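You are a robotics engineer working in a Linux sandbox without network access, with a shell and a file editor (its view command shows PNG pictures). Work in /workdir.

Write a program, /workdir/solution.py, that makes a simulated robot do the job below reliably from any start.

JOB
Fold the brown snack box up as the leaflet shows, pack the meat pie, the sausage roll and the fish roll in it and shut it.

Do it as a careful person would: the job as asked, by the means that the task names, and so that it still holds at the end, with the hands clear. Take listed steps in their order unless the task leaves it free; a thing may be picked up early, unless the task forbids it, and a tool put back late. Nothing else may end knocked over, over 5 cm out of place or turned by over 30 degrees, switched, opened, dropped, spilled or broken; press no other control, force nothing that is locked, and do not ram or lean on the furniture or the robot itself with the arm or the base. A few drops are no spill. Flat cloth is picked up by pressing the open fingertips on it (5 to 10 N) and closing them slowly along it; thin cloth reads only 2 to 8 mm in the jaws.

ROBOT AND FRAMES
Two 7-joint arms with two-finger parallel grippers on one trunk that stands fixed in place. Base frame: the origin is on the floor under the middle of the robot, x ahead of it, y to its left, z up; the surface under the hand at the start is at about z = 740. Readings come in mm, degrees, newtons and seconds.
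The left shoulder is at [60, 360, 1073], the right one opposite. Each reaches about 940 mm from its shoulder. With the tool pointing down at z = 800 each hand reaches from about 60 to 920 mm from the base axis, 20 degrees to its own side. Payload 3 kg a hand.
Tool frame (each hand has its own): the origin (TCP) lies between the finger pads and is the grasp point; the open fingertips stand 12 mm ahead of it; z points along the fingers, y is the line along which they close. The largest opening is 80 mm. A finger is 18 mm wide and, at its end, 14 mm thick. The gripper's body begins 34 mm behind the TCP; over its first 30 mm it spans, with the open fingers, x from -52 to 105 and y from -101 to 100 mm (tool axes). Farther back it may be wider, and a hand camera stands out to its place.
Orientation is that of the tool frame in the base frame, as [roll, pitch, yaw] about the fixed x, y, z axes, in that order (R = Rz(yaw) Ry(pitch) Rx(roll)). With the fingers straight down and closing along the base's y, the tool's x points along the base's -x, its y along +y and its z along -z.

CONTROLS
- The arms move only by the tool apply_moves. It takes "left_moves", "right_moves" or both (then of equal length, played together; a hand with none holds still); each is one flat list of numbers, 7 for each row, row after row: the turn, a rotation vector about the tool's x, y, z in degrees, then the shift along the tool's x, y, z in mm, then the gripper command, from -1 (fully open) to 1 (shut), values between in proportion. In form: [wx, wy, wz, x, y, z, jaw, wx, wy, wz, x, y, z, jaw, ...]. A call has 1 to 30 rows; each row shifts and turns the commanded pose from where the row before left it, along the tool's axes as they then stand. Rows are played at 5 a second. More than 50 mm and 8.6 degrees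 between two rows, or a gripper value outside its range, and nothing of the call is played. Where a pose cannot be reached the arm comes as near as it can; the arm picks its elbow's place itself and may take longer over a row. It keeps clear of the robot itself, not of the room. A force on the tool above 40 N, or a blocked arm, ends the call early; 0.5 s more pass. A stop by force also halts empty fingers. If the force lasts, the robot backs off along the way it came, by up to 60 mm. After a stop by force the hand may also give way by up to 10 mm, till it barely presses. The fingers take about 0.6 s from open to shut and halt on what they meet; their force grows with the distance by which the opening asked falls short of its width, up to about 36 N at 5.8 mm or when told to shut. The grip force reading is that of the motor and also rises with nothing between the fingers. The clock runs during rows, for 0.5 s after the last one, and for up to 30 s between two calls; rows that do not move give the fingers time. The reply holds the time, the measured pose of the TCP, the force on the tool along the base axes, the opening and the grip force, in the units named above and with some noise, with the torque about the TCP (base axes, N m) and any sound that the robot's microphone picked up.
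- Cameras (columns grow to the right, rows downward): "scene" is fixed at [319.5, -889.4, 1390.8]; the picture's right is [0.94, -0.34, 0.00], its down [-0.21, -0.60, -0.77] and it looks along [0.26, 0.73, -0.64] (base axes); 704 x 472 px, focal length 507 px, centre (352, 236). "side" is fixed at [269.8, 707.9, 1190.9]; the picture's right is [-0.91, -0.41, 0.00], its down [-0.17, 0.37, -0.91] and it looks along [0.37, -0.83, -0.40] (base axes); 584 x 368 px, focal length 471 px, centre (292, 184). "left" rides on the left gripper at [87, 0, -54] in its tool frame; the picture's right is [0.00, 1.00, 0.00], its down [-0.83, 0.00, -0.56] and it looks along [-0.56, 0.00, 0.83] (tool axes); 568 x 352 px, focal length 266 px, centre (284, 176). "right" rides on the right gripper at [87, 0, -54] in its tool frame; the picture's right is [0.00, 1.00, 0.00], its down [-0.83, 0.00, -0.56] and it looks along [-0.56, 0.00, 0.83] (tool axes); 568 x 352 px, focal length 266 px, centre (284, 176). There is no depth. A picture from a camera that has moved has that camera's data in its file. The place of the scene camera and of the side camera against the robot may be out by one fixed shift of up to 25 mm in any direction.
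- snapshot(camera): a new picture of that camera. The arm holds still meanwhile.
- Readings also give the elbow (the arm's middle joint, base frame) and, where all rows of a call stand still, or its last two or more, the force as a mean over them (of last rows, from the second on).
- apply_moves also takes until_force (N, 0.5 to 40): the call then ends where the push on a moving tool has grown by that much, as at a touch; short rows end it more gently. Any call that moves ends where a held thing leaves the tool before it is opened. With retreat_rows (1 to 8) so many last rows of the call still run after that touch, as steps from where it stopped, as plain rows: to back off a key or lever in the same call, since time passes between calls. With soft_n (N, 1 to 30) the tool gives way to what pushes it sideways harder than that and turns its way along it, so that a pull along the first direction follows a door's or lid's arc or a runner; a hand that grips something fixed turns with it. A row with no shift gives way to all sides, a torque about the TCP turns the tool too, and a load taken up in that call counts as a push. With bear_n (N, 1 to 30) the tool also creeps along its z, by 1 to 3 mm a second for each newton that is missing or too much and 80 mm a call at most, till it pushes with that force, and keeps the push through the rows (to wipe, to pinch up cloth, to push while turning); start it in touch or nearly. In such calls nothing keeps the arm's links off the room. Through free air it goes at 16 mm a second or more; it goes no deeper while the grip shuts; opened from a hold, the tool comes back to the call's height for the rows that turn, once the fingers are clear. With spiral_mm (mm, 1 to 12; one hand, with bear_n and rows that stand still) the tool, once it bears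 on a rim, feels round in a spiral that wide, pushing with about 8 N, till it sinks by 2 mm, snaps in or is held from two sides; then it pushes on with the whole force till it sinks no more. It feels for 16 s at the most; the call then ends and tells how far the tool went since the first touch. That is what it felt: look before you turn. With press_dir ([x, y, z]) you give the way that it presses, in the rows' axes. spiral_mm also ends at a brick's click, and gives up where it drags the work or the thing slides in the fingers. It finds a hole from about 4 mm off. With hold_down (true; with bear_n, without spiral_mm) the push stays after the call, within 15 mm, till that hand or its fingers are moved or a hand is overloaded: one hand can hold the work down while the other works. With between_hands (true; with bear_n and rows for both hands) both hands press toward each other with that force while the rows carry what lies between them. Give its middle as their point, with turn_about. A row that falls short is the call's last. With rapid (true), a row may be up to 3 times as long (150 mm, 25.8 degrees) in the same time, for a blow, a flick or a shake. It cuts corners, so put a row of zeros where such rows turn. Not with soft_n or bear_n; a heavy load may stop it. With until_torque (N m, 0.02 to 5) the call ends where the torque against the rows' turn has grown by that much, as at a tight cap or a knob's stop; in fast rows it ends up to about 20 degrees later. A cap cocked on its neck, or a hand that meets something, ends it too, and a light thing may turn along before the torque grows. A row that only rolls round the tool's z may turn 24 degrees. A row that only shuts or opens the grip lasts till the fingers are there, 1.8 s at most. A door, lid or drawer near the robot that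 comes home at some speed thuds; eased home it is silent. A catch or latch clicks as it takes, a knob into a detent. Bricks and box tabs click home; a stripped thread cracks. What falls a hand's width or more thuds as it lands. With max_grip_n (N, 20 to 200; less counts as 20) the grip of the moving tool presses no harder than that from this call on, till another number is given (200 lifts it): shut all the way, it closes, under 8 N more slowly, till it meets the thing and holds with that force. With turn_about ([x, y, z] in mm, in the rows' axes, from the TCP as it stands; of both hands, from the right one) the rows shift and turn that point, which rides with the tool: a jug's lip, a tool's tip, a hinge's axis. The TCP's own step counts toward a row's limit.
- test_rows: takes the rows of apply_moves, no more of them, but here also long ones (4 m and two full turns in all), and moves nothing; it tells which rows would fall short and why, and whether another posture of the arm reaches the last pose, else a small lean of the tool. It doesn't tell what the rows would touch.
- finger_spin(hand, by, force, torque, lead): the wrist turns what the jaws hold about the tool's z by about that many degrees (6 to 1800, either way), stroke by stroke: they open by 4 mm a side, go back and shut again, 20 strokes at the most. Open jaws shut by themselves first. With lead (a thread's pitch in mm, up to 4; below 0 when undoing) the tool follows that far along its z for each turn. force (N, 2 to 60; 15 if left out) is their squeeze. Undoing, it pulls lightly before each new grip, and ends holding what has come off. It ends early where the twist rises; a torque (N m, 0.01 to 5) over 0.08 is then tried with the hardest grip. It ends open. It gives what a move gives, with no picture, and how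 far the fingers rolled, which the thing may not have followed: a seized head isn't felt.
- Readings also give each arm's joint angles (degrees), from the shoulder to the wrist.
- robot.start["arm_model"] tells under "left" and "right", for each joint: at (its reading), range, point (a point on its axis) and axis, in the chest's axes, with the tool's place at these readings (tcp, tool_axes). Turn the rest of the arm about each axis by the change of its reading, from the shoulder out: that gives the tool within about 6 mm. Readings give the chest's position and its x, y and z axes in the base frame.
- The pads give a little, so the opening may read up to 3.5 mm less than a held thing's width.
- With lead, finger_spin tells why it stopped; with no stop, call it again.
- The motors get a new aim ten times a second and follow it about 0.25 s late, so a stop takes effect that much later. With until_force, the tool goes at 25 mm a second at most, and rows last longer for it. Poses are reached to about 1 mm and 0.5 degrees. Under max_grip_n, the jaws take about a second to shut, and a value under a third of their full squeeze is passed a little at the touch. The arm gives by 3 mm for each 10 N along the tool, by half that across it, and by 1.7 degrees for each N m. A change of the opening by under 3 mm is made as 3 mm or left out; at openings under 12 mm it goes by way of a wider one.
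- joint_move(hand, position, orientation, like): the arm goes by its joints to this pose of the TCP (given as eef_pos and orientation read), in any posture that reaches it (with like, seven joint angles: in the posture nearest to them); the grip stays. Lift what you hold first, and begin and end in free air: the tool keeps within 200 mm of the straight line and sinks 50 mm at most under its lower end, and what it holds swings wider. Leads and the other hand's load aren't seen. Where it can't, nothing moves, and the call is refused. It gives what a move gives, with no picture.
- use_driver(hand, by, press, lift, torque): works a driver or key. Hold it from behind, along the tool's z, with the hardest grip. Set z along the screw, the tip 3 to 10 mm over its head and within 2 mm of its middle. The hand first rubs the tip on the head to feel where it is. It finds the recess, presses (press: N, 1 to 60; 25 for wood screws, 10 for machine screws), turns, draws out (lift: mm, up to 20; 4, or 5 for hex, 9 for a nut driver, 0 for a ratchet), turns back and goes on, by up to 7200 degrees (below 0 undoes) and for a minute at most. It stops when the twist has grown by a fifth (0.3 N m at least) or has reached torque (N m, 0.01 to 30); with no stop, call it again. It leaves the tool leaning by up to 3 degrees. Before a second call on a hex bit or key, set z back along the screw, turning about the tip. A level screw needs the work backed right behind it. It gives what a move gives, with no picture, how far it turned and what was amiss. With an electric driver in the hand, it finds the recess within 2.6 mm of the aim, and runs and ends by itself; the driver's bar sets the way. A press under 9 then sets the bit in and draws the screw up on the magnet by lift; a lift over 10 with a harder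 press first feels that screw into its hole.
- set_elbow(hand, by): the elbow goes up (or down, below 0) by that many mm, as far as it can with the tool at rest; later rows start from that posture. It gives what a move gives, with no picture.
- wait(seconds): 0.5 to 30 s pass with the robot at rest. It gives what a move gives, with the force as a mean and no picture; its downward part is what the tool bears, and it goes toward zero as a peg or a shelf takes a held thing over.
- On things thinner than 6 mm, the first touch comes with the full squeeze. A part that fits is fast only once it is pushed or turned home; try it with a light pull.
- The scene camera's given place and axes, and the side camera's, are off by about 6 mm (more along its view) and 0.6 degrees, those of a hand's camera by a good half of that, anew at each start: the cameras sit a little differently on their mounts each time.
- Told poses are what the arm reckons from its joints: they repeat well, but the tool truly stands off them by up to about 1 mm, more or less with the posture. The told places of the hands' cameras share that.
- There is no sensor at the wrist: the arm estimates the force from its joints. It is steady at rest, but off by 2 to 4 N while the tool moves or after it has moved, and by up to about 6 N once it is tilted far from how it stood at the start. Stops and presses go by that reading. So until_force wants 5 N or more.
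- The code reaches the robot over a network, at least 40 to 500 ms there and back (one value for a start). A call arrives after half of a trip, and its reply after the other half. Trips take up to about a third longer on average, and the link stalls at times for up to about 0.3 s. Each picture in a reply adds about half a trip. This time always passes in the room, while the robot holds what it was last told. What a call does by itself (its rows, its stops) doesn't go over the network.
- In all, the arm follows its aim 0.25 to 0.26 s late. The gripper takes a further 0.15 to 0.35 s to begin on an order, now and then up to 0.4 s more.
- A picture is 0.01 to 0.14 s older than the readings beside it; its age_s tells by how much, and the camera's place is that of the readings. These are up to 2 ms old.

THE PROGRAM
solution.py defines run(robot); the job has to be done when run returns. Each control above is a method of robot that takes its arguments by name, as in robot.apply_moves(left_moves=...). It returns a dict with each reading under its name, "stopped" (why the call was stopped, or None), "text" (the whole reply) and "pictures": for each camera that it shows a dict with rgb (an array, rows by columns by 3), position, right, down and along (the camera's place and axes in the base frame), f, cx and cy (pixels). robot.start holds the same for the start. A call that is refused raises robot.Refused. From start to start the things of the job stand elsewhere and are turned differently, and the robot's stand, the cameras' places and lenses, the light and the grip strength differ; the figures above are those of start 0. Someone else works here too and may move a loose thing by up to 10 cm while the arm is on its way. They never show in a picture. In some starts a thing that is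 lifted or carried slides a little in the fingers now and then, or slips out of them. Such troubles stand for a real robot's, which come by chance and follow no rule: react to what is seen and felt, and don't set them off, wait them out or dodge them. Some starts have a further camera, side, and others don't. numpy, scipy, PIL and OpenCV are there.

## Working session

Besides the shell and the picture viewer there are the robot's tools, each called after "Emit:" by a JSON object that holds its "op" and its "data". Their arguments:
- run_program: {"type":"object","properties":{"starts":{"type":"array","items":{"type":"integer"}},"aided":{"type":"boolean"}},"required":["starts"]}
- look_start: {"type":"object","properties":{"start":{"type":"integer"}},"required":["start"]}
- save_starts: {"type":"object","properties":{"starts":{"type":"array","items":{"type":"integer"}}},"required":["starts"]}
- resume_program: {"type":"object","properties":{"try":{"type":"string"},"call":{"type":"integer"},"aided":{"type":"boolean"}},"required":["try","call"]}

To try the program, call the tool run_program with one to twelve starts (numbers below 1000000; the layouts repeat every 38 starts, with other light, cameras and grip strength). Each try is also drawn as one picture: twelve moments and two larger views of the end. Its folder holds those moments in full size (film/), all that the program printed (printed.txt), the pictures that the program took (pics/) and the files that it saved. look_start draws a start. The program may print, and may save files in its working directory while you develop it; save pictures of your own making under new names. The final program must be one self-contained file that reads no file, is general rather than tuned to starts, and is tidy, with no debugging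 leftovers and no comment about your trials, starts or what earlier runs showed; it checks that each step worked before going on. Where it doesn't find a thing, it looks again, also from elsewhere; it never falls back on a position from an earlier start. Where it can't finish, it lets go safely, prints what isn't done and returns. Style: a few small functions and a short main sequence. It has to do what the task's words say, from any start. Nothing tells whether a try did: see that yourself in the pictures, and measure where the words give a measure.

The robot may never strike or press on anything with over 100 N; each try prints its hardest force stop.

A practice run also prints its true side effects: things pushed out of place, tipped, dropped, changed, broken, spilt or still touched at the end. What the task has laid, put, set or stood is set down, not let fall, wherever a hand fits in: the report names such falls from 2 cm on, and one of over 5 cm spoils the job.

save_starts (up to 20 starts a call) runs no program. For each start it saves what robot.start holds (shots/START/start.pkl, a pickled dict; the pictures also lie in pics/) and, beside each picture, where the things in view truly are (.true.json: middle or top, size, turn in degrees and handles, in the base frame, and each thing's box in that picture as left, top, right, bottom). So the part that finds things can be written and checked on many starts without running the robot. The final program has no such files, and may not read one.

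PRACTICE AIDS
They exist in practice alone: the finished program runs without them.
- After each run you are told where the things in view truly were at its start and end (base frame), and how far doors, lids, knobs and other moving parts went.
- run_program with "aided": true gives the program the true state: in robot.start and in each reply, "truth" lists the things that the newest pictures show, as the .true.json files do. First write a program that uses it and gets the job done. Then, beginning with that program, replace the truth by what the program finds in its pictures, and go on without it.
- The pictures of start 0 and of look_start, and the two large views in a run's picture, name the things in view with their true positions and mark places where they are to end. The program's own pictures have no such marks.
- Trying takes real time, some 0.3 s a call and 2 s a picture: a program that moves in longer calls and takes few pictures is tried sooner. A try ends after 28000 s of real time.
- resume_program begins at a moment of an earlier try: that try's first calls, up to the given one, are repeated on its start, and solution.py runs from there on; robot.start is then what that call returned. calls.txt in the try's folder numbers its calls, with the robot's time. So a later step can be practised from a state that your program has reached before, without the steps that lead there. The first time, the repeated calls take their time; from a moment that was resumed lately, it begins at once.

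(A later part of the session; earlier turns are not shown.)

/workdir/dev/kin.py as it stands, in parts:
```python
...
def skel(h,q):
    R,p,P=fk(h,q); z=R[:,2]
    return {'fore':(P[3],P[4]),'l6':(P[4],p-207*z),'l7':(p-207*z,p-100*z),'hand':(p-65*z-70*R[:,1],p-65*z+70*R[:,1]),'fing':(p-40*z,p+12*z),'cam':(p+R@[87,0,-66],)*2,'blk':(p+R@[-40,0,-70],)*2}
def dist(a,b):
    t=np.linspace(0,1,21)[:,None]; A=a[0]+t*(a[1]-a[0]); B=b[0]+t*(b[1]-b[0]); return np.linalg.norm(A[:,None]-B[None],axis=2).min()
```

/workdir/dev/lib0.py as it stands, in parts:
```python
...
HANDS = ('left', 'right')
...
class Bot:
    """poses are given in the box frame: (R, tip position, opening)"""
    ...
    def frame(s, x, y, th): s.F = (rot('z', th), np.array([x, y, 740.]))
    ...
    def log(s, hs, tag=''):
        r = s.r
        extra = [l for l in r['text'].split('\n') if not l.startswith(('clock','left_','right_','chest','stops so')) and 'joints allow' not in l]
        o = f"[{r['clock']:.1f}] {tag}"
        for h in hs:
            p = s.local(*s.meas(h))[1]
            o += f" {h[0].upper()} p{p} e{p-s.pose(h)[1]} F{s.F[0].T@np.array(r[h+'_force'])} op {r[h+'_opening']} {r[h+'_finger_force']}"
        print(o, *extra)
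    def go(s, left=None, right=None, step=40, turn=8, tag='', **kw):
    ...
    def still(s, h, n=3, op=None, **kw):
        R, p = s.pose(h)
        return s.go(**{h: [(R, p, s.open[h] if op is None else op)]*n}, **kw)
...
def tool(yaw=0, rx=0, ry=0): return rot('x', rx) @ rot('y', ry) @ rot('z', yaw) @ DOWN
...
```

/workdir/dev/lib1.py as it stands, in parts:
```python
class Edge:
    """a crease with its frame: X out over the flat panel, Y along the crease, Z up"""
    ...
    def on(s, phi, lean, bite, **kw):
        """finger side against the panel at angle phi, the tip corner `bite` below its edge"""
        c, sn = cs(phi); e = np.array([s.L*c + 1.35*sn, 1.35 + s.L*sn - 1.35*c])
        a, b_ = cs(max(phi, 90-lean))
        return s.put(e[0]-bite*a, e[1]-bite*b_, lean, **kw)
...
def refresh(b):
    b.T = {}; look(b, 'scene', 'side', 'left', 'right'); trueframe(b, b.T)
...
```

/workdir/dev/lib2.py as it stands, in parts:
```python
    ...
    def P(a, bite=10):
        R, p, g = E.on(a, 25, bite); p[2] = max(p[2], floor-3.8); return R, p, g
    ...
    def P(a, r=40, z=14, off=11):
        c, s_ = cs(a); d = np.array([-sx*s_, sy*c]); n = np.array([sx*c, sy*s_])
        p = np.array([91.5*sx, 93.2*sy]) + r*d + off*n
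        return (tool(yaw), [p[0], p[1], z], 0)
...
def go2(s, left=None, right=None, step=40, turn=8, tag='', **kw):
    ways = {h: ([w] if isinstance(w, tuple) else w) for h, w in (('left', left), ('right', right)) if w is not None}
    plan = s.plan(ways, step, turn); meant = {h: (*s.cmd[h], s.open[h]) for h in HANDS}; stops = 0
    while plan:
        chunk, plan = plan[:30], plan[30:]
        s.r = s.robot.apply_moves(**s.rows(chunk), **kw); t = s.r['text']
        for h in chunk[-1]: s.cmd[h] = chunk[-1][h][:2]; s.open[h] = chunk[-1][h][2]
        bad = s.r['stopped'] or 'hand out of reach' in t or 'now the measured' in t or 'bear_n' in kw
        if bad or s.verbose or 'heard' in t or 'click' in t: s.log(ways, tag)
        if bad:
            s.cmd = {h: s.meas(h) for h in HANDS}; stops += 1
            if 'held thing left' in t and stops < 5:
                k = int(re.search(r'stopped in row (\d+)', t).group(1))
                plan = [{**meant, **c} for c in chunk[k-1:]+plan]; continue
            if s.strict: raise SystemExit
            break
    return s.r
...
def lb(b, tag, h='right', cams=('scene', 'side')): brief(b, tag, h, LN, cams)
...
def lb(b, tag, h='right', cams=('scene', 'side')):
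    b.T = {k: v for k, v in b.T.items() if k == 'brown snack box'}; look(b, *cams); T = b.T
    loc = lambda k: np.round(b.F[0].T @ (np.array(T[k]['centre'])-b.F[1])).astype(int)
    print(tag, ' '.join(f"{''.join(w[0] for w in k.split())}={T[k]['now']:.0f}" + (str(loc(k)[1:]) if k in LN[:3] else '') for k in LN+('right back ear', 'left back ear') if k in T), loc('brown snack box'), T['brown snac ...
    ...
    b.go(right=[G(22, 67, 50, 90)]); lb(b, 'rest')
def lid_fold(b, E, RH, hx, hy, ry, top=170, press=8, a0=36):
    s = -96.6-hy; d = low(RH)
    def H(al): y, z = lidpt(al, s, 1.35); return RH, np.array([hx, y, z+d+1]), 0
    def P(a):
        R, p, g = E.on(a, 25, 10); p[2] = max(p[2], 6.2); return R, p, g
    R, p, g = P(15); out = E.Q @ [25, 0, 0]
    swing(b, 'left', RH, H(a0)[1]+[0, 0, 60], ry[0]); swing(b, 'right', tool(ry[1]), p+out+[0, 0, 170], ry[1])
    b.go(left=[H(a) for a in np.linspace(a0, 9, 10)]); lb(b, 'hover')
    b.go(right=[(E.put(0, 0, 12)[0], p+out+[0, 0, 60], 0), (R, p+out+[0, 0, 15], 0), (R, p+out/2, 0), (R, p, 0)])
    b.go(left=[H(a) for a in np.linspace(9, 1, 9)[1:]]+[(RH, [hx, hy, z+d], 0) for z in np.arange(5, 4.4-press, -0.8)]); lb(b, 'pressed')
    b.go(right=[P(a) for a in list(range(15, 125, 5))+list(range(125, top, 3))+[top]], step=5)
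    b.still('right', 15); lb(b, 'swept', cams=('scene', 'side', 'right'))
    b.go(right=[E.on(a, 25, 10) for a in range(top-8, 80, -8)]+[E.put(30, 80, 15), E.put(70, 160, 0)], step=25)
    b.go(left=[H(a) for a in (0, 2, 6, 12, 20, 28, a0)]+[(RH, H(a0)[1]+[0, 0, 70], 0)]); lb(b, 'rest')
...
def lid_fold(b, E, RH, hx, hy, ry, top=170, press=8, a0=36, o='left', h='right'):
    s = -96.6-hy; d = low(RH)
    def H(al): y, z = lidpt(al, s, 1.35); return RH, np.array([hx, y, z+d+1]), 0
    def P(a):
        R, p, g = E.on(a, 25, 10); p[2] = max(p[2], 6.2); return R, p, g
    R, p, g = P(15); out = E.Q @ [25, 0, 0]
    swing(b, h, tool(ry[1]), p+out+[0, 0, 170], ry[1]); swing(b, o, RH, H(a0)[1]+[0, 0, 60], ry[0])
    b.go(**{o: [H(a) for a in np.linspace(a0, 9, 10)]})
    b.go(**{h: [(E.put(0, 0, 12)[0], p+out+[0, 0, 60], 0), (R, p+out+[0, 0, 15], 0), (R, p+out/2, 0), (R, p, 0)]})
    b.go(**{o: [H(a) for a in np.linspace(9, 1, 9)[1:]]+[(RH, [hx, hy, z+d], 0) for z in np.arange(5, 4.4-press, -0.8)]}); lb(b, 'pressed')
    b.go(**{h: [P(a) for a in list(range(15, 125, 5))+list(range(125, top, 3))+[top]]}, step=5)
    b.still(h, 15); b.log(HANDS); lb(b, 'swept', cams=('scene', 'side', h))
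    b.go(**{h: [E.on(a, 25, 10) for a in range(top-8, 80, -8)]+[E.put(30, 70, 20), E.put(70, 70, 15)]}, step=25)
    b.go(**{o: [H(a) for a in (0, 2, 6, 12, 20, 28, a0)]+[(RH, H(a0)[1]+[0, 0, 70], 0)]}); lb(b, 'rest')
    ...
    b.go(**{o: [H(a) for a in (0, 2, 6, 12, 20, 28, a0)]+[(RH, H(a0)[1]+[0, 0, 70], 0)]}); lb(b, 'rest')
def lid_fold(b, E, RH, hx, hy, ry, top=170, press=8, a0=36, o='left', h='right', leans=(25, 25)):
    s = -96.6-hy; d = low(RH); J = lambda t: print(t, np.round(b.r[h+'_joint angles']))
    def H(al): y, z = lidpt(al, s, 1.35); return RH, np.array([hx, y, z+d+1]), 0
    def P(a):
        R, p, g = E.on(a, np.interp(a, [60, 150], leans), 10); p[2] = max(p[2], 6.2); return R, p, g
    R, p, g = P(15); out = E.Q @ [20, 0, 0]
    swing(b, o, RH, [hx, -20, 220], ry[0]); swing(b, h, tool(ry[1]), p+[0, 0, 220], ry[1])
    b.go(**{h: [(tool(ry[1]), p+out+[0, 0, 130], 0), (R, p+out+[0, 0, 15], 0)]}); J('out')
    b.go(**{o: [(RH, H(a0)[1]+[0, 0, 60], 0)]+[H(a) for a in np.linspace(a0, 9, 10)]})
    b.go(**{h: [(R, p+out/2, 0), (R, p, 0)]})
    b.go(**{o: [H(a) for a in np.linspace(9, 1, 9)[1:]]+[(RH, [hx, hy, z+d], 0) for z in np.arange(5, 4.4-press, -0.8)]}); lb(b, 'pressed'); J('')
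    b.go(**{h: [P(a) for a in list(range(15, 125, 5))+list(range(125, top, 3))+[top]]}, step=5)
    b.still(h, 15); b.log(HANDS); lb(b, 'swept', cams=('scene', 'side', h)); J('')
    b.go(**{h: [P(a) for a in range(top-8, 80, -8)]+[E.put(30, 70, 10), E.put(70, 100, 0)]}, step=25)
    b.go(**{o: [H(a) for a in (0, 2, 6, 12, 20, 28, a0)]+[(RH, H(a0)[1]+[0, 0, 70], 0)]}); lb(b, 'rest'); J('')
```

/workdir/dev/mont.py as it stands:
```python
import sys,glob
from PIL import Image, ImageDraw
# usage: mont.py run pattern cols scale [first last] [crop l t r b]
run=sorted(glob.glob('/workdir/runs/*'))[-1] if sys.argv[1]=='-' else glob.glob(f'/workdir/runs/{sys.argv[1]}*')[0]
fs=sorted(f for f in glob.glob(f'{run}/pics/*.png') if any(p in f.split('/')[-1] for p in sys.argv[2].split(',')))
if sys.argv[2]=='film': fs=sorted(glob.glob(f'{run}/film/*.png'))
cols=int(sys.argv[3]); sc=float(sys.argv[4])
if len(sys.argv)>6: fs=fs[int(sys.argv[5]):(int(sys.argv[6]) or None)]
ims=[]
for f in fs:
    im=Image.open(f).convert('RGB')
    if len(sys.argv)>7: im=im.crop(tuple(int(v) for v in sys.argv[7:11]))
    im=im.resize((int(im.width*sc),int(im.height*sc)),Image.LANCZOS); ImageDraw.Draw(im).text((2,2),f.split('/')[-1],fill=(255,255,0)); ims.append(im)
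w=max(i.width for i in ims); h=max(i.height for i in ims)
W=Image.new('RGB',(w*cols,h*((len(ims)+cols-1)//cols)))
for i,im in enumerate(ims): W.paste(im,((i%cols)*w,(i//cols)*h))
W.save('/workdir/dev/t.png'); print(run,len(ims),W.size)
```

View /workdir/runs/065_start18/film.png

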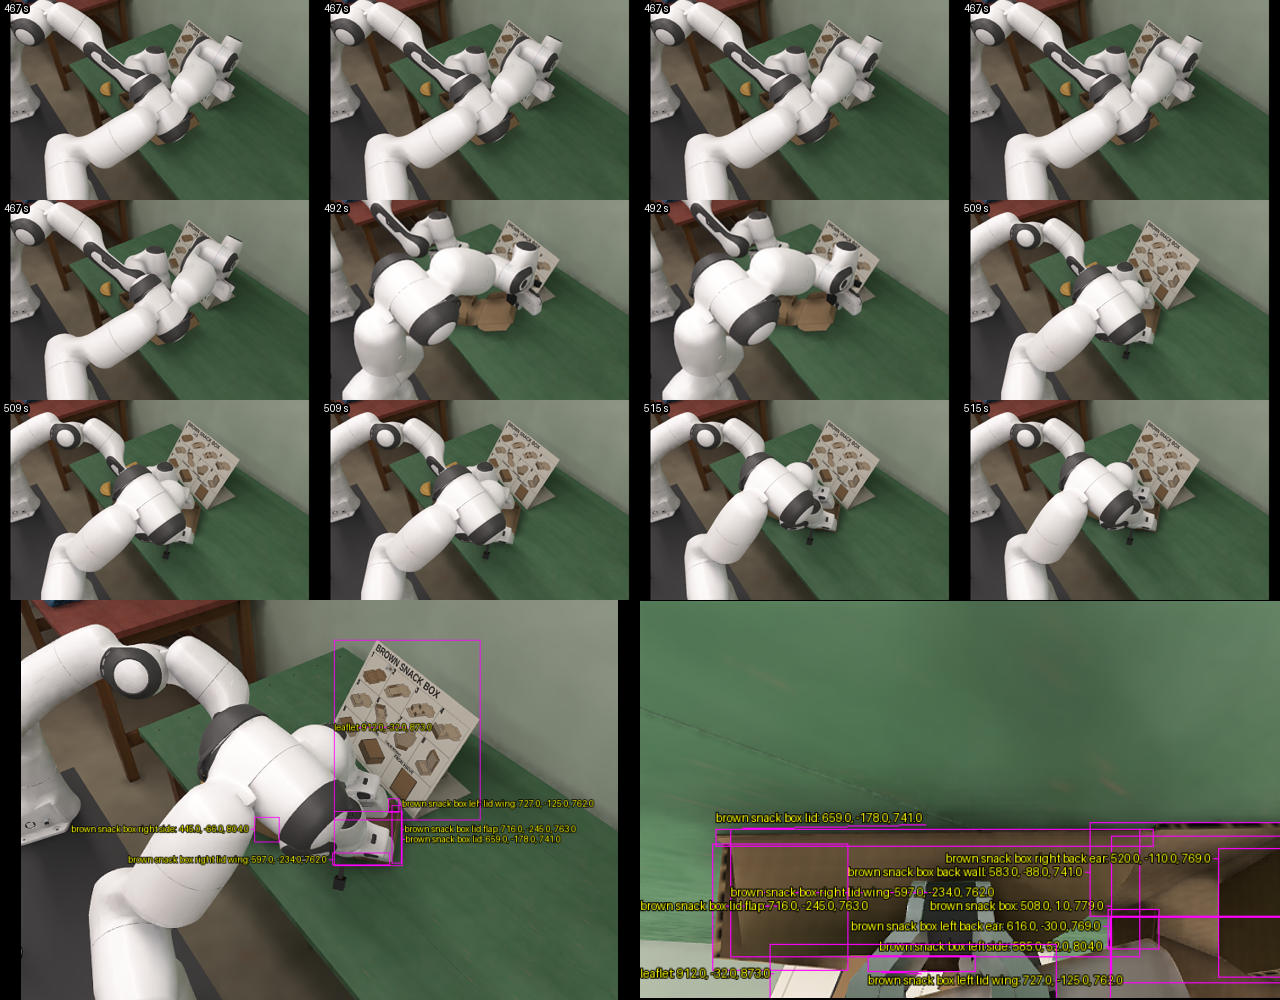

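```bash
cd /workdir; cat > dev/e24.py <<'E'
def run(robot):
    b = Bot(robot); b.frame(497, 0, 38)
    lid_fold(b, Edge(-87.1, -242, 180, 0, 43), tool(180, rx=-12), 25, -220, (-180, 0), leans=(24, 24), press=13)
    refresh(b)
E
cat dev/lib0.py dev/lib1.py dev/lib2.py dev/e24.py > solution.py; tail -25 runs/065_start18/calls.txt
```

```text
294 466.7 s snapshot
295 466.9 s snapshot
296 467.0 s snapshot
297 467.2 s snapshot
298 467.4 s snapshot
299 467.5 s snapshot
300 469.2 s apply_moves
301 470.9 s apply_moves
302 472.9 s apply_moves
303 474.5 s apply_moves
304 478.0 s joint_move
305 480.6 s apply_moves
306 481.5 s apply_moves
307 484.9 s apply_moves
308 486.9 s apply_moves
309 487.8 s apply_moves
310 491.7 s joint_move
311 495.8 s joint_move
312 498.6 s apply_moves
313 502.4 s apply_moves
314 504.2 s apply_moves
315 508.6 s apply_moves
316 508.7 s snapshot
317 508.9 s snapshot
318 515.2 s apply_moves
```

Emit:
{"op": "resume_program", "data": {"try": "065_start18", "call": 309, "aided": true}}

```text
start 18: the program ran to its end; ended at 516 s after 10 calls; force stops 0; side effects: snack box lid is still touched; snack box right dust is still touched; picture: runs/066_start18/film.png
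truly, at the start (base frame, mm): brown snack box middle [546.0, -108.0, 741.0], turned 180.0 degrees; meat pie middle [449.0, 214.0, 753.0], turned 61.0 degrees; brown snack box inside top [546.0, -110.0, 743.0], turned 180.0 degrees; sausage roll middle [597.0, 192.0, 753.0], turned 77.0 degrees; fish roll middle [654.0, 291.0, 752.0], turned 3.0 degrees; brown snack box right side middle [428.0, -107.0, 741.0], turned to 0.0 degrees (shut 90.0, open 0.0); brown snack box front wall middle [547.0, 15.0, 741.0], turned to -0.0 degrees (shut 90.0, open 0.0); brown snack box right front ear middle [429.0, 15.0, 741.0], turned to -0.0 degrees (shut 90.0, open 0.0); brown snack box back wall middle [545.0, -231.0, 741.0], turned to -0.0 degrees (shut 90.0, open 0.0); brown snack box inner wall middle [547.0, 75.0, 741.0], turned to -0.0 degrees (shut 90.0, open 0.0); brown snack box wall top middle [547.0, 45.0, 741.0], turned to -0.0 degrees (shut 90.0, open 0.0); brown snack box left side middle [664.0, -109.0, 741.0], turned to 0.0 degrees (shut 90.0, open 0.0); brown snack box right back ear middle [427.0, -230.0, 741.0], turned to 0.0 degrees (shut 90.0, open 0.0); brown snack box left front ear middle [665.0, 14.0, 741.0], turned to -0.0 degrees (shut 90.0, open 0.0); brown snack box left back ear middle [663.0, -231.0, 741.0], turned to 0.0 degrees (shut 90.0, open 0.0); brown snack box lid middle [544.0, -349.0, 741.0], turned to 0.0 degrees (shut 90.0, open 0.0)
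truly, at the end (base frame, mm): brown snack box middle [505.0, -1.0, 780.0], turned -138.0 degrees; meat pie middle [449.0, 214.0, 753.0], turned 61.0 degrees; brown snack box right lid wing middle [600.0, -235.0, 762.0], turned to 93.3 degrees (shut 90.0, open 0.0); brown snack box lid middle [662.0, -175.0, 741.0], turned to 0.0 degrees (shut 90.0, open 0.0); brown snack box left lid wing middle [728.0, -120.0, 762.0], turned to 93.2 degrees (shut 90.0, open 0.0); brown snack box back wall middle [583.0, -87.0, 741.0], turned to 23.6 degrees (shut 90.0, open 0.0); brown snack box lid flap middle [721.0, -240.0, 763.0], turned to 97.9 degrees (shut 90.0, open 0.0); brown snack box left back ear middle [614.0, -29.0, 768.0], turned to 96.0 degrees (shut 90.0, open 0.0); brown snack box right back ear middle [521.0, -112.0, 769.0], turned to 98.1 degrees (shut 90.0, open 0.0); brown snack box right side middle [445.0, -71.0, 805.0], turned to 90.1 degrees (shut 90.0, open 0.0); brown snack box left side middle [581.0, 52.0, 805.0], turned to 89.8 degrees (shut 90.0, open 0.0); leaflet middle [912.0, -32.0, 873.0], turned -97.0 degrees; brown snack box inner wall middle [458.0, 51.0, 841.0], turned to 94.0 degrees (shut 90.0, open 0.0); brown snack box wall top middle [462.0, 46.0, 866.0], turned to 85.2 degrees (shut 90.0, open 0.0); brown snack box front wall middle [453.0, 57.0, 843.0], turned to 89.5 degrees (shut 90.0, open 0.0)
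truly, parts that move: brown snack box right side turns from 90 (shut) to 0 (open) degrees: 0 at the start, 0 to 90.1 on the way, 90.1 at the end; brown snack box front wall turns from 90 (shut) to 0 (open) degrees: -0 at the start, -0 to 89.5 on the way, 89.5 at the end; brown snack box right front ear turns from 90 (shut) to 0 (open) degrees: -0 at the start, -0 to -0 on the way, -0 at the end; brown snack box back wall turns from 90 (shut) to 0 (open) degrees: -0 at the start, -0 to 23.9 on the way, 23.6 at the end; brown snack box inner wall turns from 90 (shut) to 0 (open) degrees: -0 at the start, -0 to 94.1 on the way, 94 at the end; brown snack box wall top turns from 90 (shut) to 0 (open) degrees: -0 at the start, -0 to 85.2 on the way, 85.2 at the end; brown snack box left side turns from 90 (shut) to 0 (open) degrees: 0 at the start, 0 to 89.8 on the way, 89.8 at the end; brown snack box right back ear turns from 90 (shut) to 0 (open) degrees: 0 at the start, 0 to 98.4 on the way, 98.1 at the end
swing left 3.9s [-13.7  14.8  51.2 125.6 -14.3  34.3 -95.6] [202.1, 329.0, 1365.1] [-0.2  0.   0.1] clock: 492.5
swing right 4.1s [  9.5  -2.8   0.8 136.7  -0.2  45.9 -27.8] [126.0, -348.0, 1393.0] [0.3 0.3 0.3] clock: 496.6
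out [-37.  37.  46. 148.  34. -18. -74.]
pressed bw=24[-125    1] l=0[-243    1] lf=98[-331   23] rlw=14 llw=93 rbe=98 lbe=96 [  1 -10  41] 24 L [ 2.  2. 16.] R [-2. -4. -6.]
 [-32.  40.  42. 144.  35. -19. -74.]
[516.0]  R p[ -73.8 -241.5   26.3] e[-5.1  0.5  9. ] F[-2.1 -1.8 -0.3] op 0.0 20.3 stopped in row 28 (left hand): the arm was blocked (hand on something outside); the commanded pose is now the measured one
```

```bash
cd /workdir; python - <<'E'
s=open('dev/lib2.py').read()
s=s.replace("s.log(ways, tag)\n        if bad:","s.log(HANDS if bad else ways, tag)\n        if bad:")
old="""    b.go(**{h: [P(a) for a in list(range(15, 125, 5))+list(range(125, top, 3))+[top]]}, step=5)
    b.still(h, 15); b.log(HANDS); lb(b, 'swept', cams=('scene', 'side', h)); J('')"""
new="""    for lo, hi in ((15, 40), (40, 65), (65, 90), (90, 110), (110, 130), (130, 150), (150, top)):
        b.go(**{h: [P(a) for a in np.linspace(lo, hi, 7)[1:]]}, step=5); b.log(HANDS, str(hi)); lb(b, '   ', cams=(h,))
    b.still(h, 15); b.log(HANDS); lb(b, 'swept', cams=('scene', 'side', h)); J('')"""
assert old in s
s=s.replace(old,new)
open('dev/lib2.py','w').write(s)
E
cat dev/lib0.py dev/lib1.py dev/lib2.py dev/e24.py > solution.py
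```

```text
(no output)
```

Emit:
{"op": "resume_program", "data": {"try": "065_start18", "call": 309, "aided": true}}

```text
start 18: the program ran to its end; ended at 520 s after 18 calls; force stops 0; side effects: snack box lid is still touched; snack box right dust is still touched; picture: runs/067_start18/film.png
truly, at the start (base frame, mm): brown snack box middle [546.0, -108.0, 741.0], turned 180.0 degrees; meat pie middle [449.0, 214.0, 753.0], turned 61.0 degrees; brown snack box inside top [546.0, -110.0, 743.0], turned 180.0 degrees; sausage roll middle [597.0, 192.0, 753.0], turned 77.0 degrees; fish roll middle [654.0, 291.0, 752.0], turned 3.0 degrees; brown snack box right side middle [428.0, -107.0, 741.0], turned to 0.0 degrees (shut 90.0, open 0.0); brown snack box front wall middle [547.0, 15.0, 741.0], turned to -0.0 degrees (shut 90.0, open 0.0); brown snack box right front ear middle [429.0, 15.0, 741.0], turned to -0.0 degrees (shut 90.0, open 0.0); brown snack box back wall middle [545.0, -231.0, 741.0], turned to -0.0 degrees (shut 90.0, open 0.0); brown snack box inner wall middle [547.0, 75.0, 741.0], turned to -0.0 degrees (shut 90.0, open 0.0); brown snack box wall top middle [547.0, 45.0, 741.0], turned to -0.0 degrees (shut 90.0, open 0.0); brown snack box left side middle [664.0, -109.0, 741.0], turned to 0.0 degrees (shut 90.0, open 0.0); brown snack box right back ear middle [427.0, -230.0, 741.0], turned to 0.0 degrees (shut 90.0, open 0.0); brown snack box left front ear middle [665.0, 14.0, 741.0], turned to -0.0 degrees (shut 90.0, open 0.0); brown snack box left back ear middle [663.0, -231.0, 741.0], turned to 0.0 degrees (shut 90.0, open 0.0); brown snack box lid middle [544.0, -349.0, 741.0], turned to 0.0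 degrees (shut 90.0, open 0.0)
truly, at the end (base frame, mm): brown snack box middle [505.0, 0.0, 779.0], turned -138.0 degrees; meat pie middle [449.0, 214.0, 753.0], turned 61.0 degrees; brown snack box inside top [507.0, -2.0, 780.0], turned -138.0 degrees; brown snack box right lid wing middle [597.0, -236.0, 762.0], turned to 86.1 degrees (shut 90.0, open 0.0); brown snack box lid middle [661.0, -174.0, 741.0], turned to -0.0 degrees (shut 90.0, open 0.0); brown snack box left lid wing middle [727.0, -119.0, 762.0], turned to 93.2 degrees (shut 90.0, open 0.0); brown snack box back wall middle [582.0, -86.0, 741.0], turned to 23.1 degrees (shut 90.0, open 0.0); brown snack box lid flap middle [720.0, -240.0, 763.0], turned to 97.5 degrees (shut 90.0, open 0.0); brown snack box left back ear middle [614.0, -28.0, 769.0], turned to 96.0 degrees (shut 90.0, open 0.0); brown snack box right back ear middle [520.0, -110.0, 769.0], turned to 98.1 degrees (shut 90.0, open 0.0); brown snack box right side middle [444.0, -69.0, 804.0], turned to 90.1 degrees (shut 90.0, open 0.0); brown snack box left side middle [581.0, 53.0, 804.0], turned to 89.8 degrees (shut 90.0, open 0.0); leaflet middle [912.0, -32.0, 873.0], turned -97.0 degrees; brown snack box inner wall middle [457.0, 54.0, 840.0], turned to 94.0 degrees (shut 90.0, open 0.0); brown snack box wall top middle [462.0, 49.0, 865.0], turned to 85.2 degrees (shut 90.0, open 0.0); brown snack box front wall middle [453.0, 59.0, 842.0], turned to 89.5 degrees (shut 90.0, open 0.0)
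truly, parts that move: brown snack box right side turns from 90 (shut) to 0 (open) degrees: 0 at the start, 0 to 90.1 on the way, 90.1 at the end; brown snack box front wall turns from 90 (shut) to 0 (open) degrees: -0 at the start, -0 to 89.5 on the way, 89.5 at the end; brown snack box right front ear turns from 90 (shut) to 0 (open) degrees: -0 at the start, -0 to 89.6 on the way, 89.6 at the end; brown snack box back wall turns from 90 (shut) to 0 (open) degrees: -0 at the start, -0 to 23.7 on the way, 23.1 at the end; brown snack box inner wall turns from 90 (shut) to 0 (open) degrees: -0 at the start, -0 to 94.1 on the way, 94 at the end; brown snack box wall top turns from 90 (shut) to 0 (open) degrees: -0 at the start, -0 to 85.2 on the way, 85.2 at the end; brown snack box left side turns from 90 (shut) to 0 (open) degrees: 0 at the start, 0 to 89.8 on the way, 89.8 at the end; brown snack box right back ear turns from 90 (shut) to 0 (open) degrees: 0 at the start, 0 to 98.4 on the way, 98.1 at the end
swing left 4.0s [-13.9  14.7  51.3 125.9 -14.4  33.8 -95.3] [202.1, 329.0, 1366.1] [-0.1  0.2  0.2] clock: 492.6
swing right 4.0s [  9.5  -2.7   0.7 136.6   0.3  46.2 -27.7] [126.0, -348.0, 1393.0] [ 0.2 -0.1  0.2] clock: 496.6
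out [-36.  36.  45. 149.  33. -19. -73.]
pressed bw=24[-124    2] l=0[-243    2] lf=98[-331   24] rlw=15 llw=93 rbe=98 lbe=96 [  3 -10  41] 24 L [-0.  4. 17.] R [-1. -4. -6.]
 [-31.  40.  42. 144.  33. -19. -73.]
[511.4] 40 L p[  26.3 -220.4    4.2] e[ 1.3 -0.4  9.1] F[ 3.   1.2 16.9] op 0.0 19.9 R p[-127.9 -243.2   14.8] e[-2.9 -1.2 -0.3] F[-8.7 -3.6 -4.1] op 0.0 20.6
    bw=24[-124    1] l=0[-243    1] lf=98[-331   23] rlw=32 llw=93 rbe=98 lbe=96 [  3 -10  40] 24 L [ 2.  3. 17.] R [-5. -8. -4.]
[513.5] 65 L p[  26.4 -220.4    4.2] e[ 1.4 -0.4  9.1] F[ 3.2  1.5 16.9] op 0.0 21.0 R p[-111.8 -242.5   27.5] e[-1.2 -0.5  0.6] F[-6.2 -1.5 -0.9] op 0.0 20.9
    bw=24[-124    1] l=0[-243    1] lf=98[-331   23] rlw=59 llw=93 rbe=98 lbe=96 [  3 -10  40] 24 L [ 2.  3. 17.] R [-4. -5. -1.]
[515.5] 90 L p[  26.4 -220.4    4.2] e[ 1.4 -0.4  9.1] F[ 2.9  1.6 17.1] op 0.0 20.7 R p[ -98.2 -242.2   30.8] e[-1.5 -0.2  0.1] F[-5.9 -1.1 -1.8] op 0.0 20.3
    bw=24[-124    1] l=0[-243    1] lf=98[-331   23] rlw=81 llw=93 rbe=98 lbe=96 [  3 -10  40] 24 L [ 1.  3. 17.] R [-4. -4. -2.]
[517.5] 110 L p[  26.4 -220.4    4.2] e[ 1.4 -0.4  9.1] F[ 3.   1.5 17. ] op 0.0 20.4 R p[ -85.8 -241.9   30.3] e[-0.5  0.1  1.2] F[-5.3 -2.1  0.5] op 0.0 19.9
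    bw=24[-124    1] l=0[-243    1] lf=98[-331   23] rlw=102 llw=93 rbe=98 lbe=96 [  3 -10  40] 24 L [ 1.  3. 17.] R [-3. -5.  0.]
[519.8]  L p[  26.2 -220.3    5.8] e[ 1.2 -0.3 10.7] F[1.7 0.4 3.5] op 0.0 20.7 R p[ -77.2 -241.6   28.5] e[-2.1  0.4  4.7] F[-2.7 -2.  -0.2] op 0.0 20.3 the left forearm leant on something, up to 7 N stopped in row 6 (left hand): the arm was blocked (hand on something outside); the commanded pose is now the measured one
```

```bash
cd /workdir; ls runs/067_start18/pics runs/067_start18/film; python dev/mont.py 067 side,right 3 1.0 0 0
```

```text
runs/067_start18/film:
00_487s.png
01_487s.png
02_487s.png
03_509s.png
04_509s.png
05_509s.png
06_509s.png
07_509s.png
08_509s.png
09_520s.png
10_520s.png
11_520s.png

runs/067_start18/pics:
370_scene.json
370_scene.png
371_side.json
371_side.png
373_right.json
373_right.png
375_right.json
375_right.png
377_right.json
377_right.png
379_right.json
379_right.png
/workdir/runs/067_start18 5 (1752, 736)
```

View /workdir/dev/t.png

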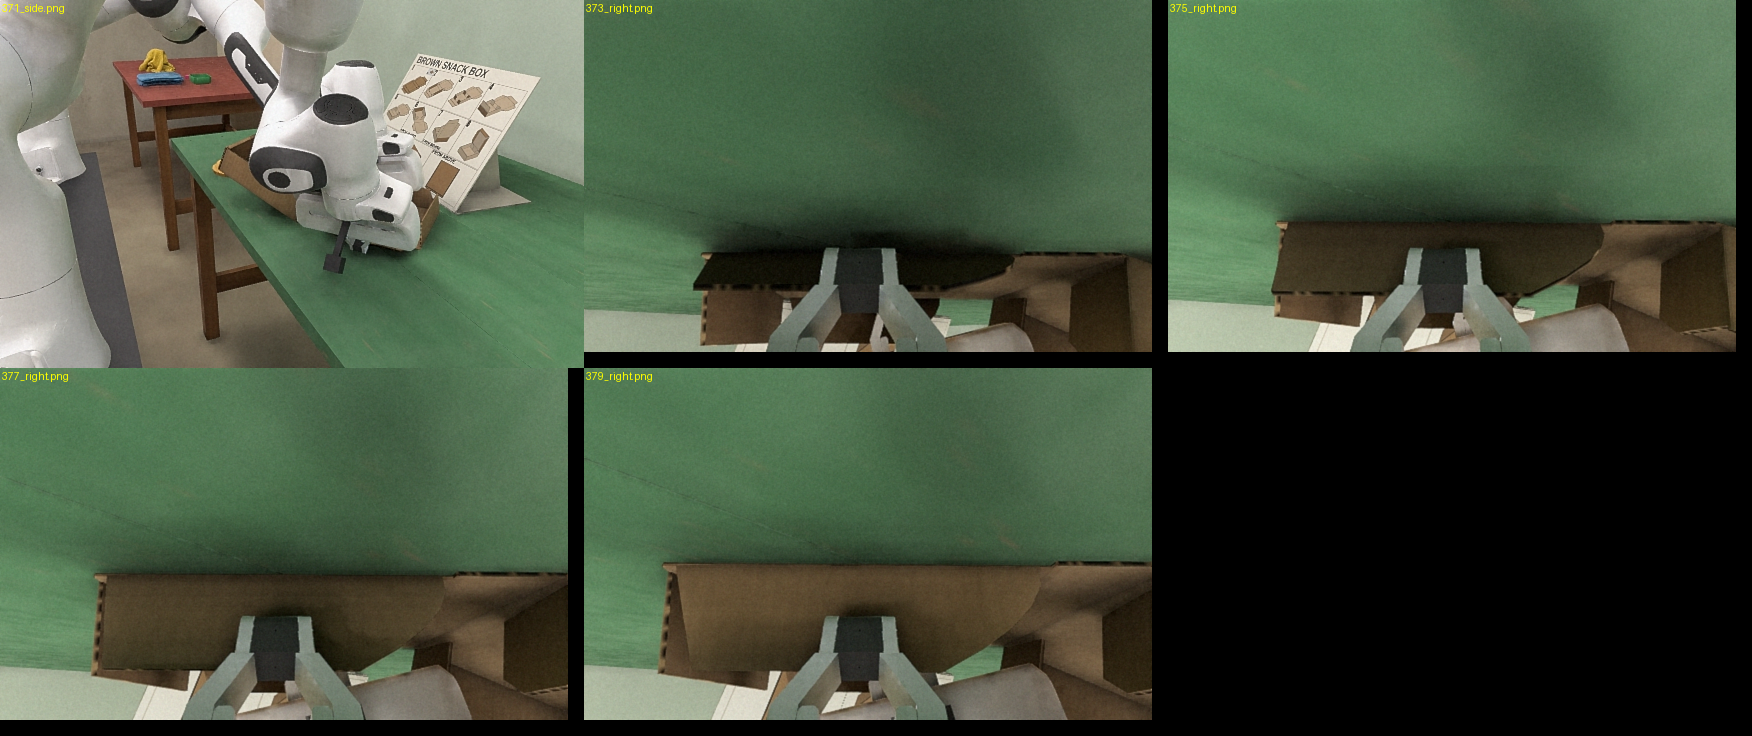

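```bash
cd /workdir; tail -3 runs/067_start18/calls.txt; cat > solution.py <<'E'
def run(robot):
    print(robot.start['left_joint angles'], robot.start['right_joint angles'])
E
```

```text
325 517.5 s apply_moves
326 517.6 s snapshot
327 519.8 s apply_moves
```

Emit:
{"op": "resume_program", "data": {"try": "067_start18", "call": 326}}

```text
start 18: the program ran to its end; ended at 518 s after 0 calls; force stops 0; side effects: snack box lid is still touched; snack box right dust is still touched; picture: runs/068_start18/film.png
truly, at the start (base frame, mm): brown snack box middle [546.0, -108.0, 741.0], turned 180.0 degrees; meat pie middle [449.0, 214.0, 753.0], turned 61.0 degrees; brown snack box inside top [546.0, -110.0, 743.0], turned 180.0 degrees; sausage roll middle [597.0, 192.0, 753.0], turned 77.0 degrees; fish roll middle [654.0, 291.0, 752.0], turned 3.0 degrees; brown snack box right side middle [428.0, -107.0, 741.0], turned to 0.0 degrees (shut 90.0, open 0.0); brown snack box front wall middle [547.0, 15.0, 741.0], turned to -0.0 degrees (shut 90.0, open 0.0); brown snack box right front ear middle [429.0, 15.0, 741.0], turned to -0.0 degrees (shut 90.0, open 0.0); brown snack box back wall middle [545.0, -231.0, 741.0], turned to -0.0 degrees (shut 90.0, open 0.0); brown snack box inner wall middle [547.0, 75.0, 741.0], turned to -0.0 degrees (shut 90.0, open 0.0); brown snack box wall top middle [547.0, 45.0, 741.0], turned to -0.0 degrees (shut 90.0, open 0.0); brown snack box left side middle [664.0, -109.0, 741.0], turned to 0.0 degrees (shut 90.0, open 0.0); brown snack box right back ear middle [427.0, -230.0, 741.0], turned to 0.0 degrees (shut 90.0, open 0.0); brown snack box left front ear middle [665.0, 14.0, 741.0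], turned to -0.0 degrees (shut 90.0, open 0.0); brown snack box left back ear middle [663.0, -231.0, 741.0], turned to 0.0 degrees (shut 90.0, open 0.0); brown snack box lid middle [544.0, -349.0, 741.0], turned to 0.0 degrees (shut 90.0, open 0.0)
truly, at the end (base frame, mm): brown snack box middle [505.0, -6.0, 780.0], turned -141.0 degrees; meat pie middle [449.0, 214.0, 753.0], turned 61.0 degrees; brown snack box inside top [506.0, -8.0, 781.0], turned -141.0 degrees; sausage roll middle [597.0, 192.0, 753.0], turned 77.0 degrees; fish roll middle [654.0, 291.0, 752.0], turned 3.0 degrees; brown snack box right lid wing middle [588.0, -243.0, 762.0], turned to 102.2 degrees (shut 90.0, open 0.0); brown snack box lid middle [650.0, -189.0, 741.0], turned to 0.0 degrees (shut 90.0, open 0.0); brown snack box left lid wing middle [719.0, -138.0, 762.0], turned to 93.2 degrees (shut 90.0, open 0.0); brown snack box back wall middle [576.0, -96.0, 741.0], turned to 23.5 degrees (shut 90.0, open 0.0); brown snack box lid flap middle [705.0, -258.0, 763.0], turned to 97.5 degrees (shut 90.0, open 0.0); brown snack box left back ear middle [612.0, -40.0, 768.0], turned to 96.1 degrees (shut 90.0, open 0.0); brown snack box right back ear middle [513.0, -117.0, 769.0], turned to 98.2 degrees (shut 90.0, open 0.0); brown snack box left side middle [583.0, 43.0, 805.0], turned to 89.8 degrees (shut 90.0, open 0.0); brown snack box right side middle [440.0, -72.0, 805.0], turned to 90.1 degrees (shut 90.0, open 0.0); leaflet middle [912.0, -32.0, 873.0], turned -97.0 degrees; brown snack box inner wall middle [460.0, 50.0, 841.0], turned to 94.0 degrees (shut 90.0, open 0.0)
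truly, parts that move: brown snack box right side turns from 90 (shut) to 0 (open) degrees: 0 at the start, 0 to 90.1 on the way, 90.1 at the end; brown snack box front wall turns from 90 (shut) to 0 (open) degrees: -0 at the start, -0 to 89.5 on the way, 89.5 at the end; brown snack box right front ear turns from 90 (shut) to 0 (open) degrees: -0 at the start, -0 to 89.6 on the way, 89.6 at the end; brown snack box back wall turns from 90 (shut) to 0 (open) degrees: -0 at the start, -0 to 23.7 on the way, 23.5 at the end; brown snack box inner wall turns from 90 (shut) to 0 (open) degrees: -0 at the start, -0 to 94.1 on the way, 94 at the end; brown snack box wall top turns from 90 (shut) to 0 (open) degrees: -0 at the start, -0 to 85.1 on the way, 85.1 at the end; brown snack box left side turns from 90 (shut) to 0 (open) degrees: 0 at the start, 0 to 89.8 on the way, 89.8 at the end; brown snack box right back ear turns from 90 (shut) to 0 (open) degrees: 0 at the start, 0 to 98.4 on the way, 98.2 at the end
[21.3, 68.0, 28.3, 68.2, -35.4, 39.6, -85.8] [-19.8, 34.5, 35.2, 138.4, 37.8, -11.5, -70.1]
```

```bash
cd /workdir; cat > /tmp/a.py <<'E'
exec(open('/workdir/dev/kin.py').read())
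A=skel('left',[21.3, 68.0, 28.3, 68.2, -35.4, 39.6, -85.8]);B=skel('right',[-19.8, 34.5, 35.2, 138.4, 37.8, -11.5, -70.1])
print(sorted((round(dist(A[i],B[j])),'L'+i,'R'+j) for i in A for j in B)[:24])
for k in A: print(k,A[k],B[k])
E
python /tmp/a.py
```

```text
[(88, 'Lblk', 'Rblk'), (97, 'Lblk', 'Rfing'), (105, 'Lblk', 'Rhand'), (114, 'Lhand', 'Rblk'), (116, 'Lfing', 'Rfing'), (118, 'Ll7', 'Rblk'), (126, 'Lhand', 'Rfing'), (132, 'Lfing', 'Rblk'), (133, 'Lblk', 'Rl7'), (144, 'Lhand', 'Rhand'), (144, 'Ll7', 'Rfing'), (145, 'Ll7', 'Rhand'), (151, 'Lfing', 'Rhand'), (161, 'Ll6', 'Rblk'), (164, 'Lhand', 'Rl7'), (165, 'Ll7', 'Rl7'), (179, 'Lfing', 'Rl7'), (186, 'Ll6', 'Rhand'), (189, 'Lblk', 'Rcam'), (192, 'Ll6', 'Rl7'), (199, 'Lfore', 'Rhand'), (204, 'Lcam', 'Rblk'), (206, 'Ll6', 'Rfing'), (208, 'Lfore', 'Rblk')]
fore (array([ 344.1,  207.2, 1124.1]), array([577.6, -49.6, 940. ])) (array([ 296.8, -394.7, 1295.3]), array([ 435.4, -250.6,  957.2]))
l6 (array([577.6, -49.6, 940. ]), array([ 625. , -121.2,  958.5])) (array([ 435.4, -250.6,  957.2]), array([ 508.1, -298.5,  969.8]))
l7 (array([ 625. , -121.2,  958.5]), array([ 639.2, -138.8,  854. ])) (array([ 508.1, -298.5,  969.8]), array([ 542.7, -271.9,  872.1]))
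hand (array([601.8, -90.5, 805. ]), array([ 685.8, -198.6,  834.5])) (array([ 597.4, -318.2,  840.5]), array([ 510.7, -208.3,  839.8]))
fing (array([ 647.1, -148.7,  795.3]), array([ 654. , -157.2,  744.5])) (array([ 562.1, -257. ,  817.3]), array([ 578.9, -244.1,  769.8]))
cam (array([712.3, -91. , 821. ]), array([712.3, -91. , 821. ])) (array([ 491.4, -312.8,  805.6]), array([ 491.4, -312.8,  805.6]))
blk (array([ 611.6, -168.3,  824.5]), array([ 611.6, -168.3,  824.5])) (array([ 581. , -241.8,  861. ]), array([ 581. , -241.8,  861. ]))
```

```bash
cd /workdir; python - <<'E'
s=open('dev/lib2.py').read()
i=s.rindex('def lid_fold')
t=s[i:]
t=t.replace("leans=(25, 25)):","leans=(25, 25), dy=0):").replace("J = lambda t: print(t, np.round(b.r[h+'_joint angles']))","J = lambda t: print(t, np.round(b.r[h+'_joint angles']), np.round(b.r[o+'_joint angles']))")
t=t.replace("R, p, g = E.on(a, np.interp(a, [60, 150], leans), 10); p[2] = max(p[2], 6.2); return R, p, g","R, p, g = E.on(a, np.interp(a, [60, 150], leans), 10); p[2] = max(p[2], 6.2); p[1] += np.interp(a, [30, 90], [0, dy]); return R, p, g")
t=t.replace("b.log(HANDS, str(hi)); lb(b, '   ', cams=(h,))","J(hi)")
open('dev/lib2.py','w').write(s[:i]+t)
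E
cat > dev/e24.py <<'E'
def run(robot):
    b = Bot(robot); b.frame(497, 0, 38)
    lid_fold(b, Edge(-87.1, -242, 180, 15, 43), tool(180, rx=-12), 25, -220, (-180, 15), leans=(24, 24), press=12, dy=-35)
    refresh(b)
E
cat dev/lib0.py dev/lib1.py dev/lib2.py dev/e24.py > solution.py
```

```text
(no output)
```

Emit:
{"op": "resume_program", "data": {"try": "065_start18", "call": 309, "aided": true}}

```text
start 18: the program ran to its end; ended at 533 s after 28 calls; force stops 0; side effects: none; picture: runs/069_start18/film.png
truly, at the start (base frame, mm): brown snack box middle [546.0, -108.0, 741.0], turned 180.0 degrees; meat pie middle [449.0, 214.0, 753.0], turned 61.0 degrees; brown snack box inside top [546.0, -110.0, 743.0], turned 180.0 degrees; sausage roll middle [597.0, 192.0, 753.0], turned 77.0 degrees; fish roll middle [654.0, 291.0, 752.0], turned 3.0 degrees; brown snack box right side middle [428.0, -107.0, 741.0], turned to 0.0 degrees (shut 90.0, open 0.0); brown snack box front wall middle [547.0, 15.0, 741.0], turned to -0.0 degrees (shut 90.0, open 0.0); brown snack box right front ear middle [429.0, 15.0, 741.0], turned to -0.0 degrees (shut 90.0, open 0.0); brown snack box back wall middle [545.0, -231.0, 741.0], turned to -0.0 degrees (shut 90.0, open 0.0); brown snack box inner wall middle [547.0, 75.0, 741.0], turned to -0.0 degrees (shut 90.0, open 0.0); brown snack box wall top middle [547.0, 45.0, 741.0], turned to -0.0 degrees (shut 90.0, open 0.0); brown snack box left side middle [664.0, -109.0, 741.0], turned to 0.0 degrees (shut 90.0, open 0.0); brown snack box right back ear middle [427.0, -230.0, 741.0], turned to 0.0 degrees (shut 90.0, open 0.0); brown snack box left front ear middle [665.0, 14.0, 741.0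], turned to -0.0 degrees (shut 90.0, open 0.0); brown snack box left back ear middle [663.0, -231.0, 741.0], turned to 0.0 degrees (shut 90.0, open 0.0); brown snack box lid middle [544.0, -349.0, 741.0], turned to 0.0 degrees (shut 90.0, open 0.0)
truly, at the end (base frame, mm): brown snack box middle [476.0, -27.0, 741.0], turned -131.0 degrees; meat pie middle [449.0, 214.0, 753.0], turned 61.0 degrees; brown snack box inside top [477.0, -28.0, 743.0], turned -131.0 degrees; sausage roll middle [597.0, 192.0, 753.0], turned 77.0 degrees; fish roll middle [654.0, 291.0, 752.0], turned 3.0 degrees; brown snack box right lid wing middle [587.0, -243.0, 818.0], turned to 82.6 degrees (shut 90.0, open 0.0); brown snack box left lid wing middle [702.0, -110.0, 818.0], turned to 93.2 degrees (shut 90.0, open 0.0); brown snack box lid middle [649.0, -178.0, 797.0], turned to -2.0 degrees (shut 90.0, open 0.0); brown snack box lid flap middle [705.0, -227.0, 851.0], turned to 96.8 degrees (shut 90.0, open 0.0); brown snack box back wall middle [567.0, -107.0, 752.0], turned to 23.9 degrees (shut 90.0, open 0.0); brown snack box left back ear middle [584.0, -39.0, 768.0], turned to 96.4 degrees (shut 90.0, open 0.0); brown snack box right back ear middle [502.0, -133.0, 768.0], turned to 97.9 degrees (shut 90.0, open 0.0); brown snack box right side middle [416.0, -96.0, 768.0], turned to 90.1 degrees (shut 90.0, open 0.0); brown snack box left side middle [536.0, 42.0, 768.0], turned to 89.8 degrees (shut 90.0, open 0.0); leaflet middle [912.0, -32.0, 873.0], turned -97.0 degrees; brown snack box wall top middle [405.0, 34.0, 795.0], turned to 85.2 degrees (shut 90.0, open 0.0)
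truly, parts that move: brown snack box right side turns from 90 (shut) to 0 (open) degrees: 0 at the start, 0 to 90.1 on the way, 90.1 at the end; brown snack box front wall turns from 90 (shut) to 0 (open) degrees: -0 at the start, -0 to 89.5 on the way, 89.5 at the end; brown snack box right front ear turns from 90 (shut) to 0 (open) degrees: -0 at the start, -0 to 89.6 on the way, 89.6 at the end; brown snack box back wall turns from 90 (shut) to 0 (open) degrees: -0 at the start, -0 to 24.6 on the way, 23.9 at the end; brown snack box inner wall turns from 90 (shut) to 0 (open) degrees: -0 at the start, -0 to 94.1 on the way, 94 at the end; brown snack box wall top turns from 90 (shut) to 0 (open) degrees: -0 at the start, -0 to 85.2 on the way, 85.2 at the end; brown snack box left side turns from 90 (shut) to 0 (open) degrees: 0 at the start, 0 to 89.8 on the way, 89.8 at the end; brown snack box right back ear turns from 90 (shut) to 0 (open) degrees: 0 at the start, 0 to 98.4 on the way, 97.9 at the end
swing left 3.9s [-13.7  14.8  51.2 125.6 -14.3  34.3 -95.6] [202.1, 329.0, 1365.1] [-0.2  0.   0.1] clock: 492.5
swing right 3.7s [  7.2  -2.7   3.2 136.8  -0.1  45.9 -42.7] [125.9, -347.2, 1393.1] [ 0.1 -0.2  0. ] clock: 496.2
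out [-36.  36.  44. 149.  31. -18. -86.] [-14.  15.  51. 126. -14.  34. -96.]
pressed bw=23[-124    3] l=0[-242    3] lf=98[-331   25] rlw=15 llw=93 rbe=98 lbe=96 [ 3 -9 42] 23 L [-3.  3. 17.] R [-1. -3. -6.]
 [-32.  40.  42. 144.  36. -19. -90.] [ 22.  68.  28.  68. -35.  40. -86.]
40 [-30.  38.  42. 143.  36. -16. -89.] [ 22.  68.  28.  68. -36.  39. -85.]
65 [-27.  35.  38. 140.  37. -11. -88.] [ 22.  68.  28.  68. -36.  39. -86.]
90 [-24.  34.  35. 137.  37.  -8. -88.] [ 22.  68.  28.  68. -36.  39. -86.]
110 [-21.  35.  33. 136.  37.  -7. -87.] [ 22.  68.  28.  68. -36.  39. -86.]
130 [-19.  36.  31. 134.  37.  -7. -86.] [ 22.  68.  28.  68. -36.  39. -86.]
150 [-17.  37.  30. 132.  37.  -7. -86.] [ 22.  68.  28.  68. -36.  39. -86.]
170 [-17.  39.  30. 130.  36.  -8. -86.] [ 22.  68.  28.  68. -36.  39. -86.]
[525.3]  L p[  29.7 -222.9    4.7] e[ 4.7 -2.9  8.8] F[ 5.  -4.2 13. ] op 0.0 20.2 R p[ -61.1 -275.6   11.5] e[1.9 1.4 5.3] F[-0.   0.1  6.9] op 0.0 20.2
swept bw=24[-133    1] l=0[-249    1] lf=98[-336   23] rlw=144 llw=93 rbe=98 lbe=100 [-30 -20  41] 24 L [ 6. -0. 13.] R [-0.  0.  7.]
 [-17.  39.  30. 130.  36.  -8. -86.] [ 22.  68.  28.  68. -36.  39. -86.]
rest bw=24[-127   12] l=-2[-234   57] lf=97[-307  111] rlw=83 llw=93 rbe=98 lbe=96 [-33  -8   1] 0 L [ 1.  0. -1.] R [ 1. -1. -0.]
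 [ 23.  10. -14. 145.   5.  25. -48.] [ 14.  48.  34.  83. -31.  45. -86.]
frame [476.1 -27.1] 48.9
```

```bash
cd /workdir; python - <<'E'
from PIL import Image
a=Image.open('runs/056_start18/pics/358_side.png').crop((130,30,450,290)).resize((800,650),Image.LANCZOS)
b=Image.open('runs/056_start18/pics/357_scene.png').crop((170,130,460,390)).resize((725,650),Image.LANCZOS)
c=Image.open('runs/067_start18/pics/371_side.png').crop((220,40,460,290)).resize((624,650),Image.LANCZOS)
W=Image.new('RGB',(2149,650)); W.paste(a,(0,0)); W.paste(b,(800,0)); W.paste(c,(1525,0)); W.save('dev/t.png')
E
cat runs/056_start18/pics/358_side.json runs/056_start18/pics/357_scene.json
```

```text
{"position": [139.3, -849.4, 1140.5], "right": [0.9098, -0.4151, 0.0], "down": [-0.1565, -0.3431, -0.9262], "along": [0.3844, 0.8426, -0.3771], "f": 464.8, "cx": 292.0, "cy": 184.0, "age_s": 0.048}{"position": [35.9, -825.8, 1775.5], "right": [0.8082, -0.5889, 0.0], "down": [-0.425, -0.5832, -0.6923], "along": [0.4077, 0.5595, -0.7216], "f": 640.6, "cx": 352.0, "cy": 236.0, "age_s": 0.024}
```

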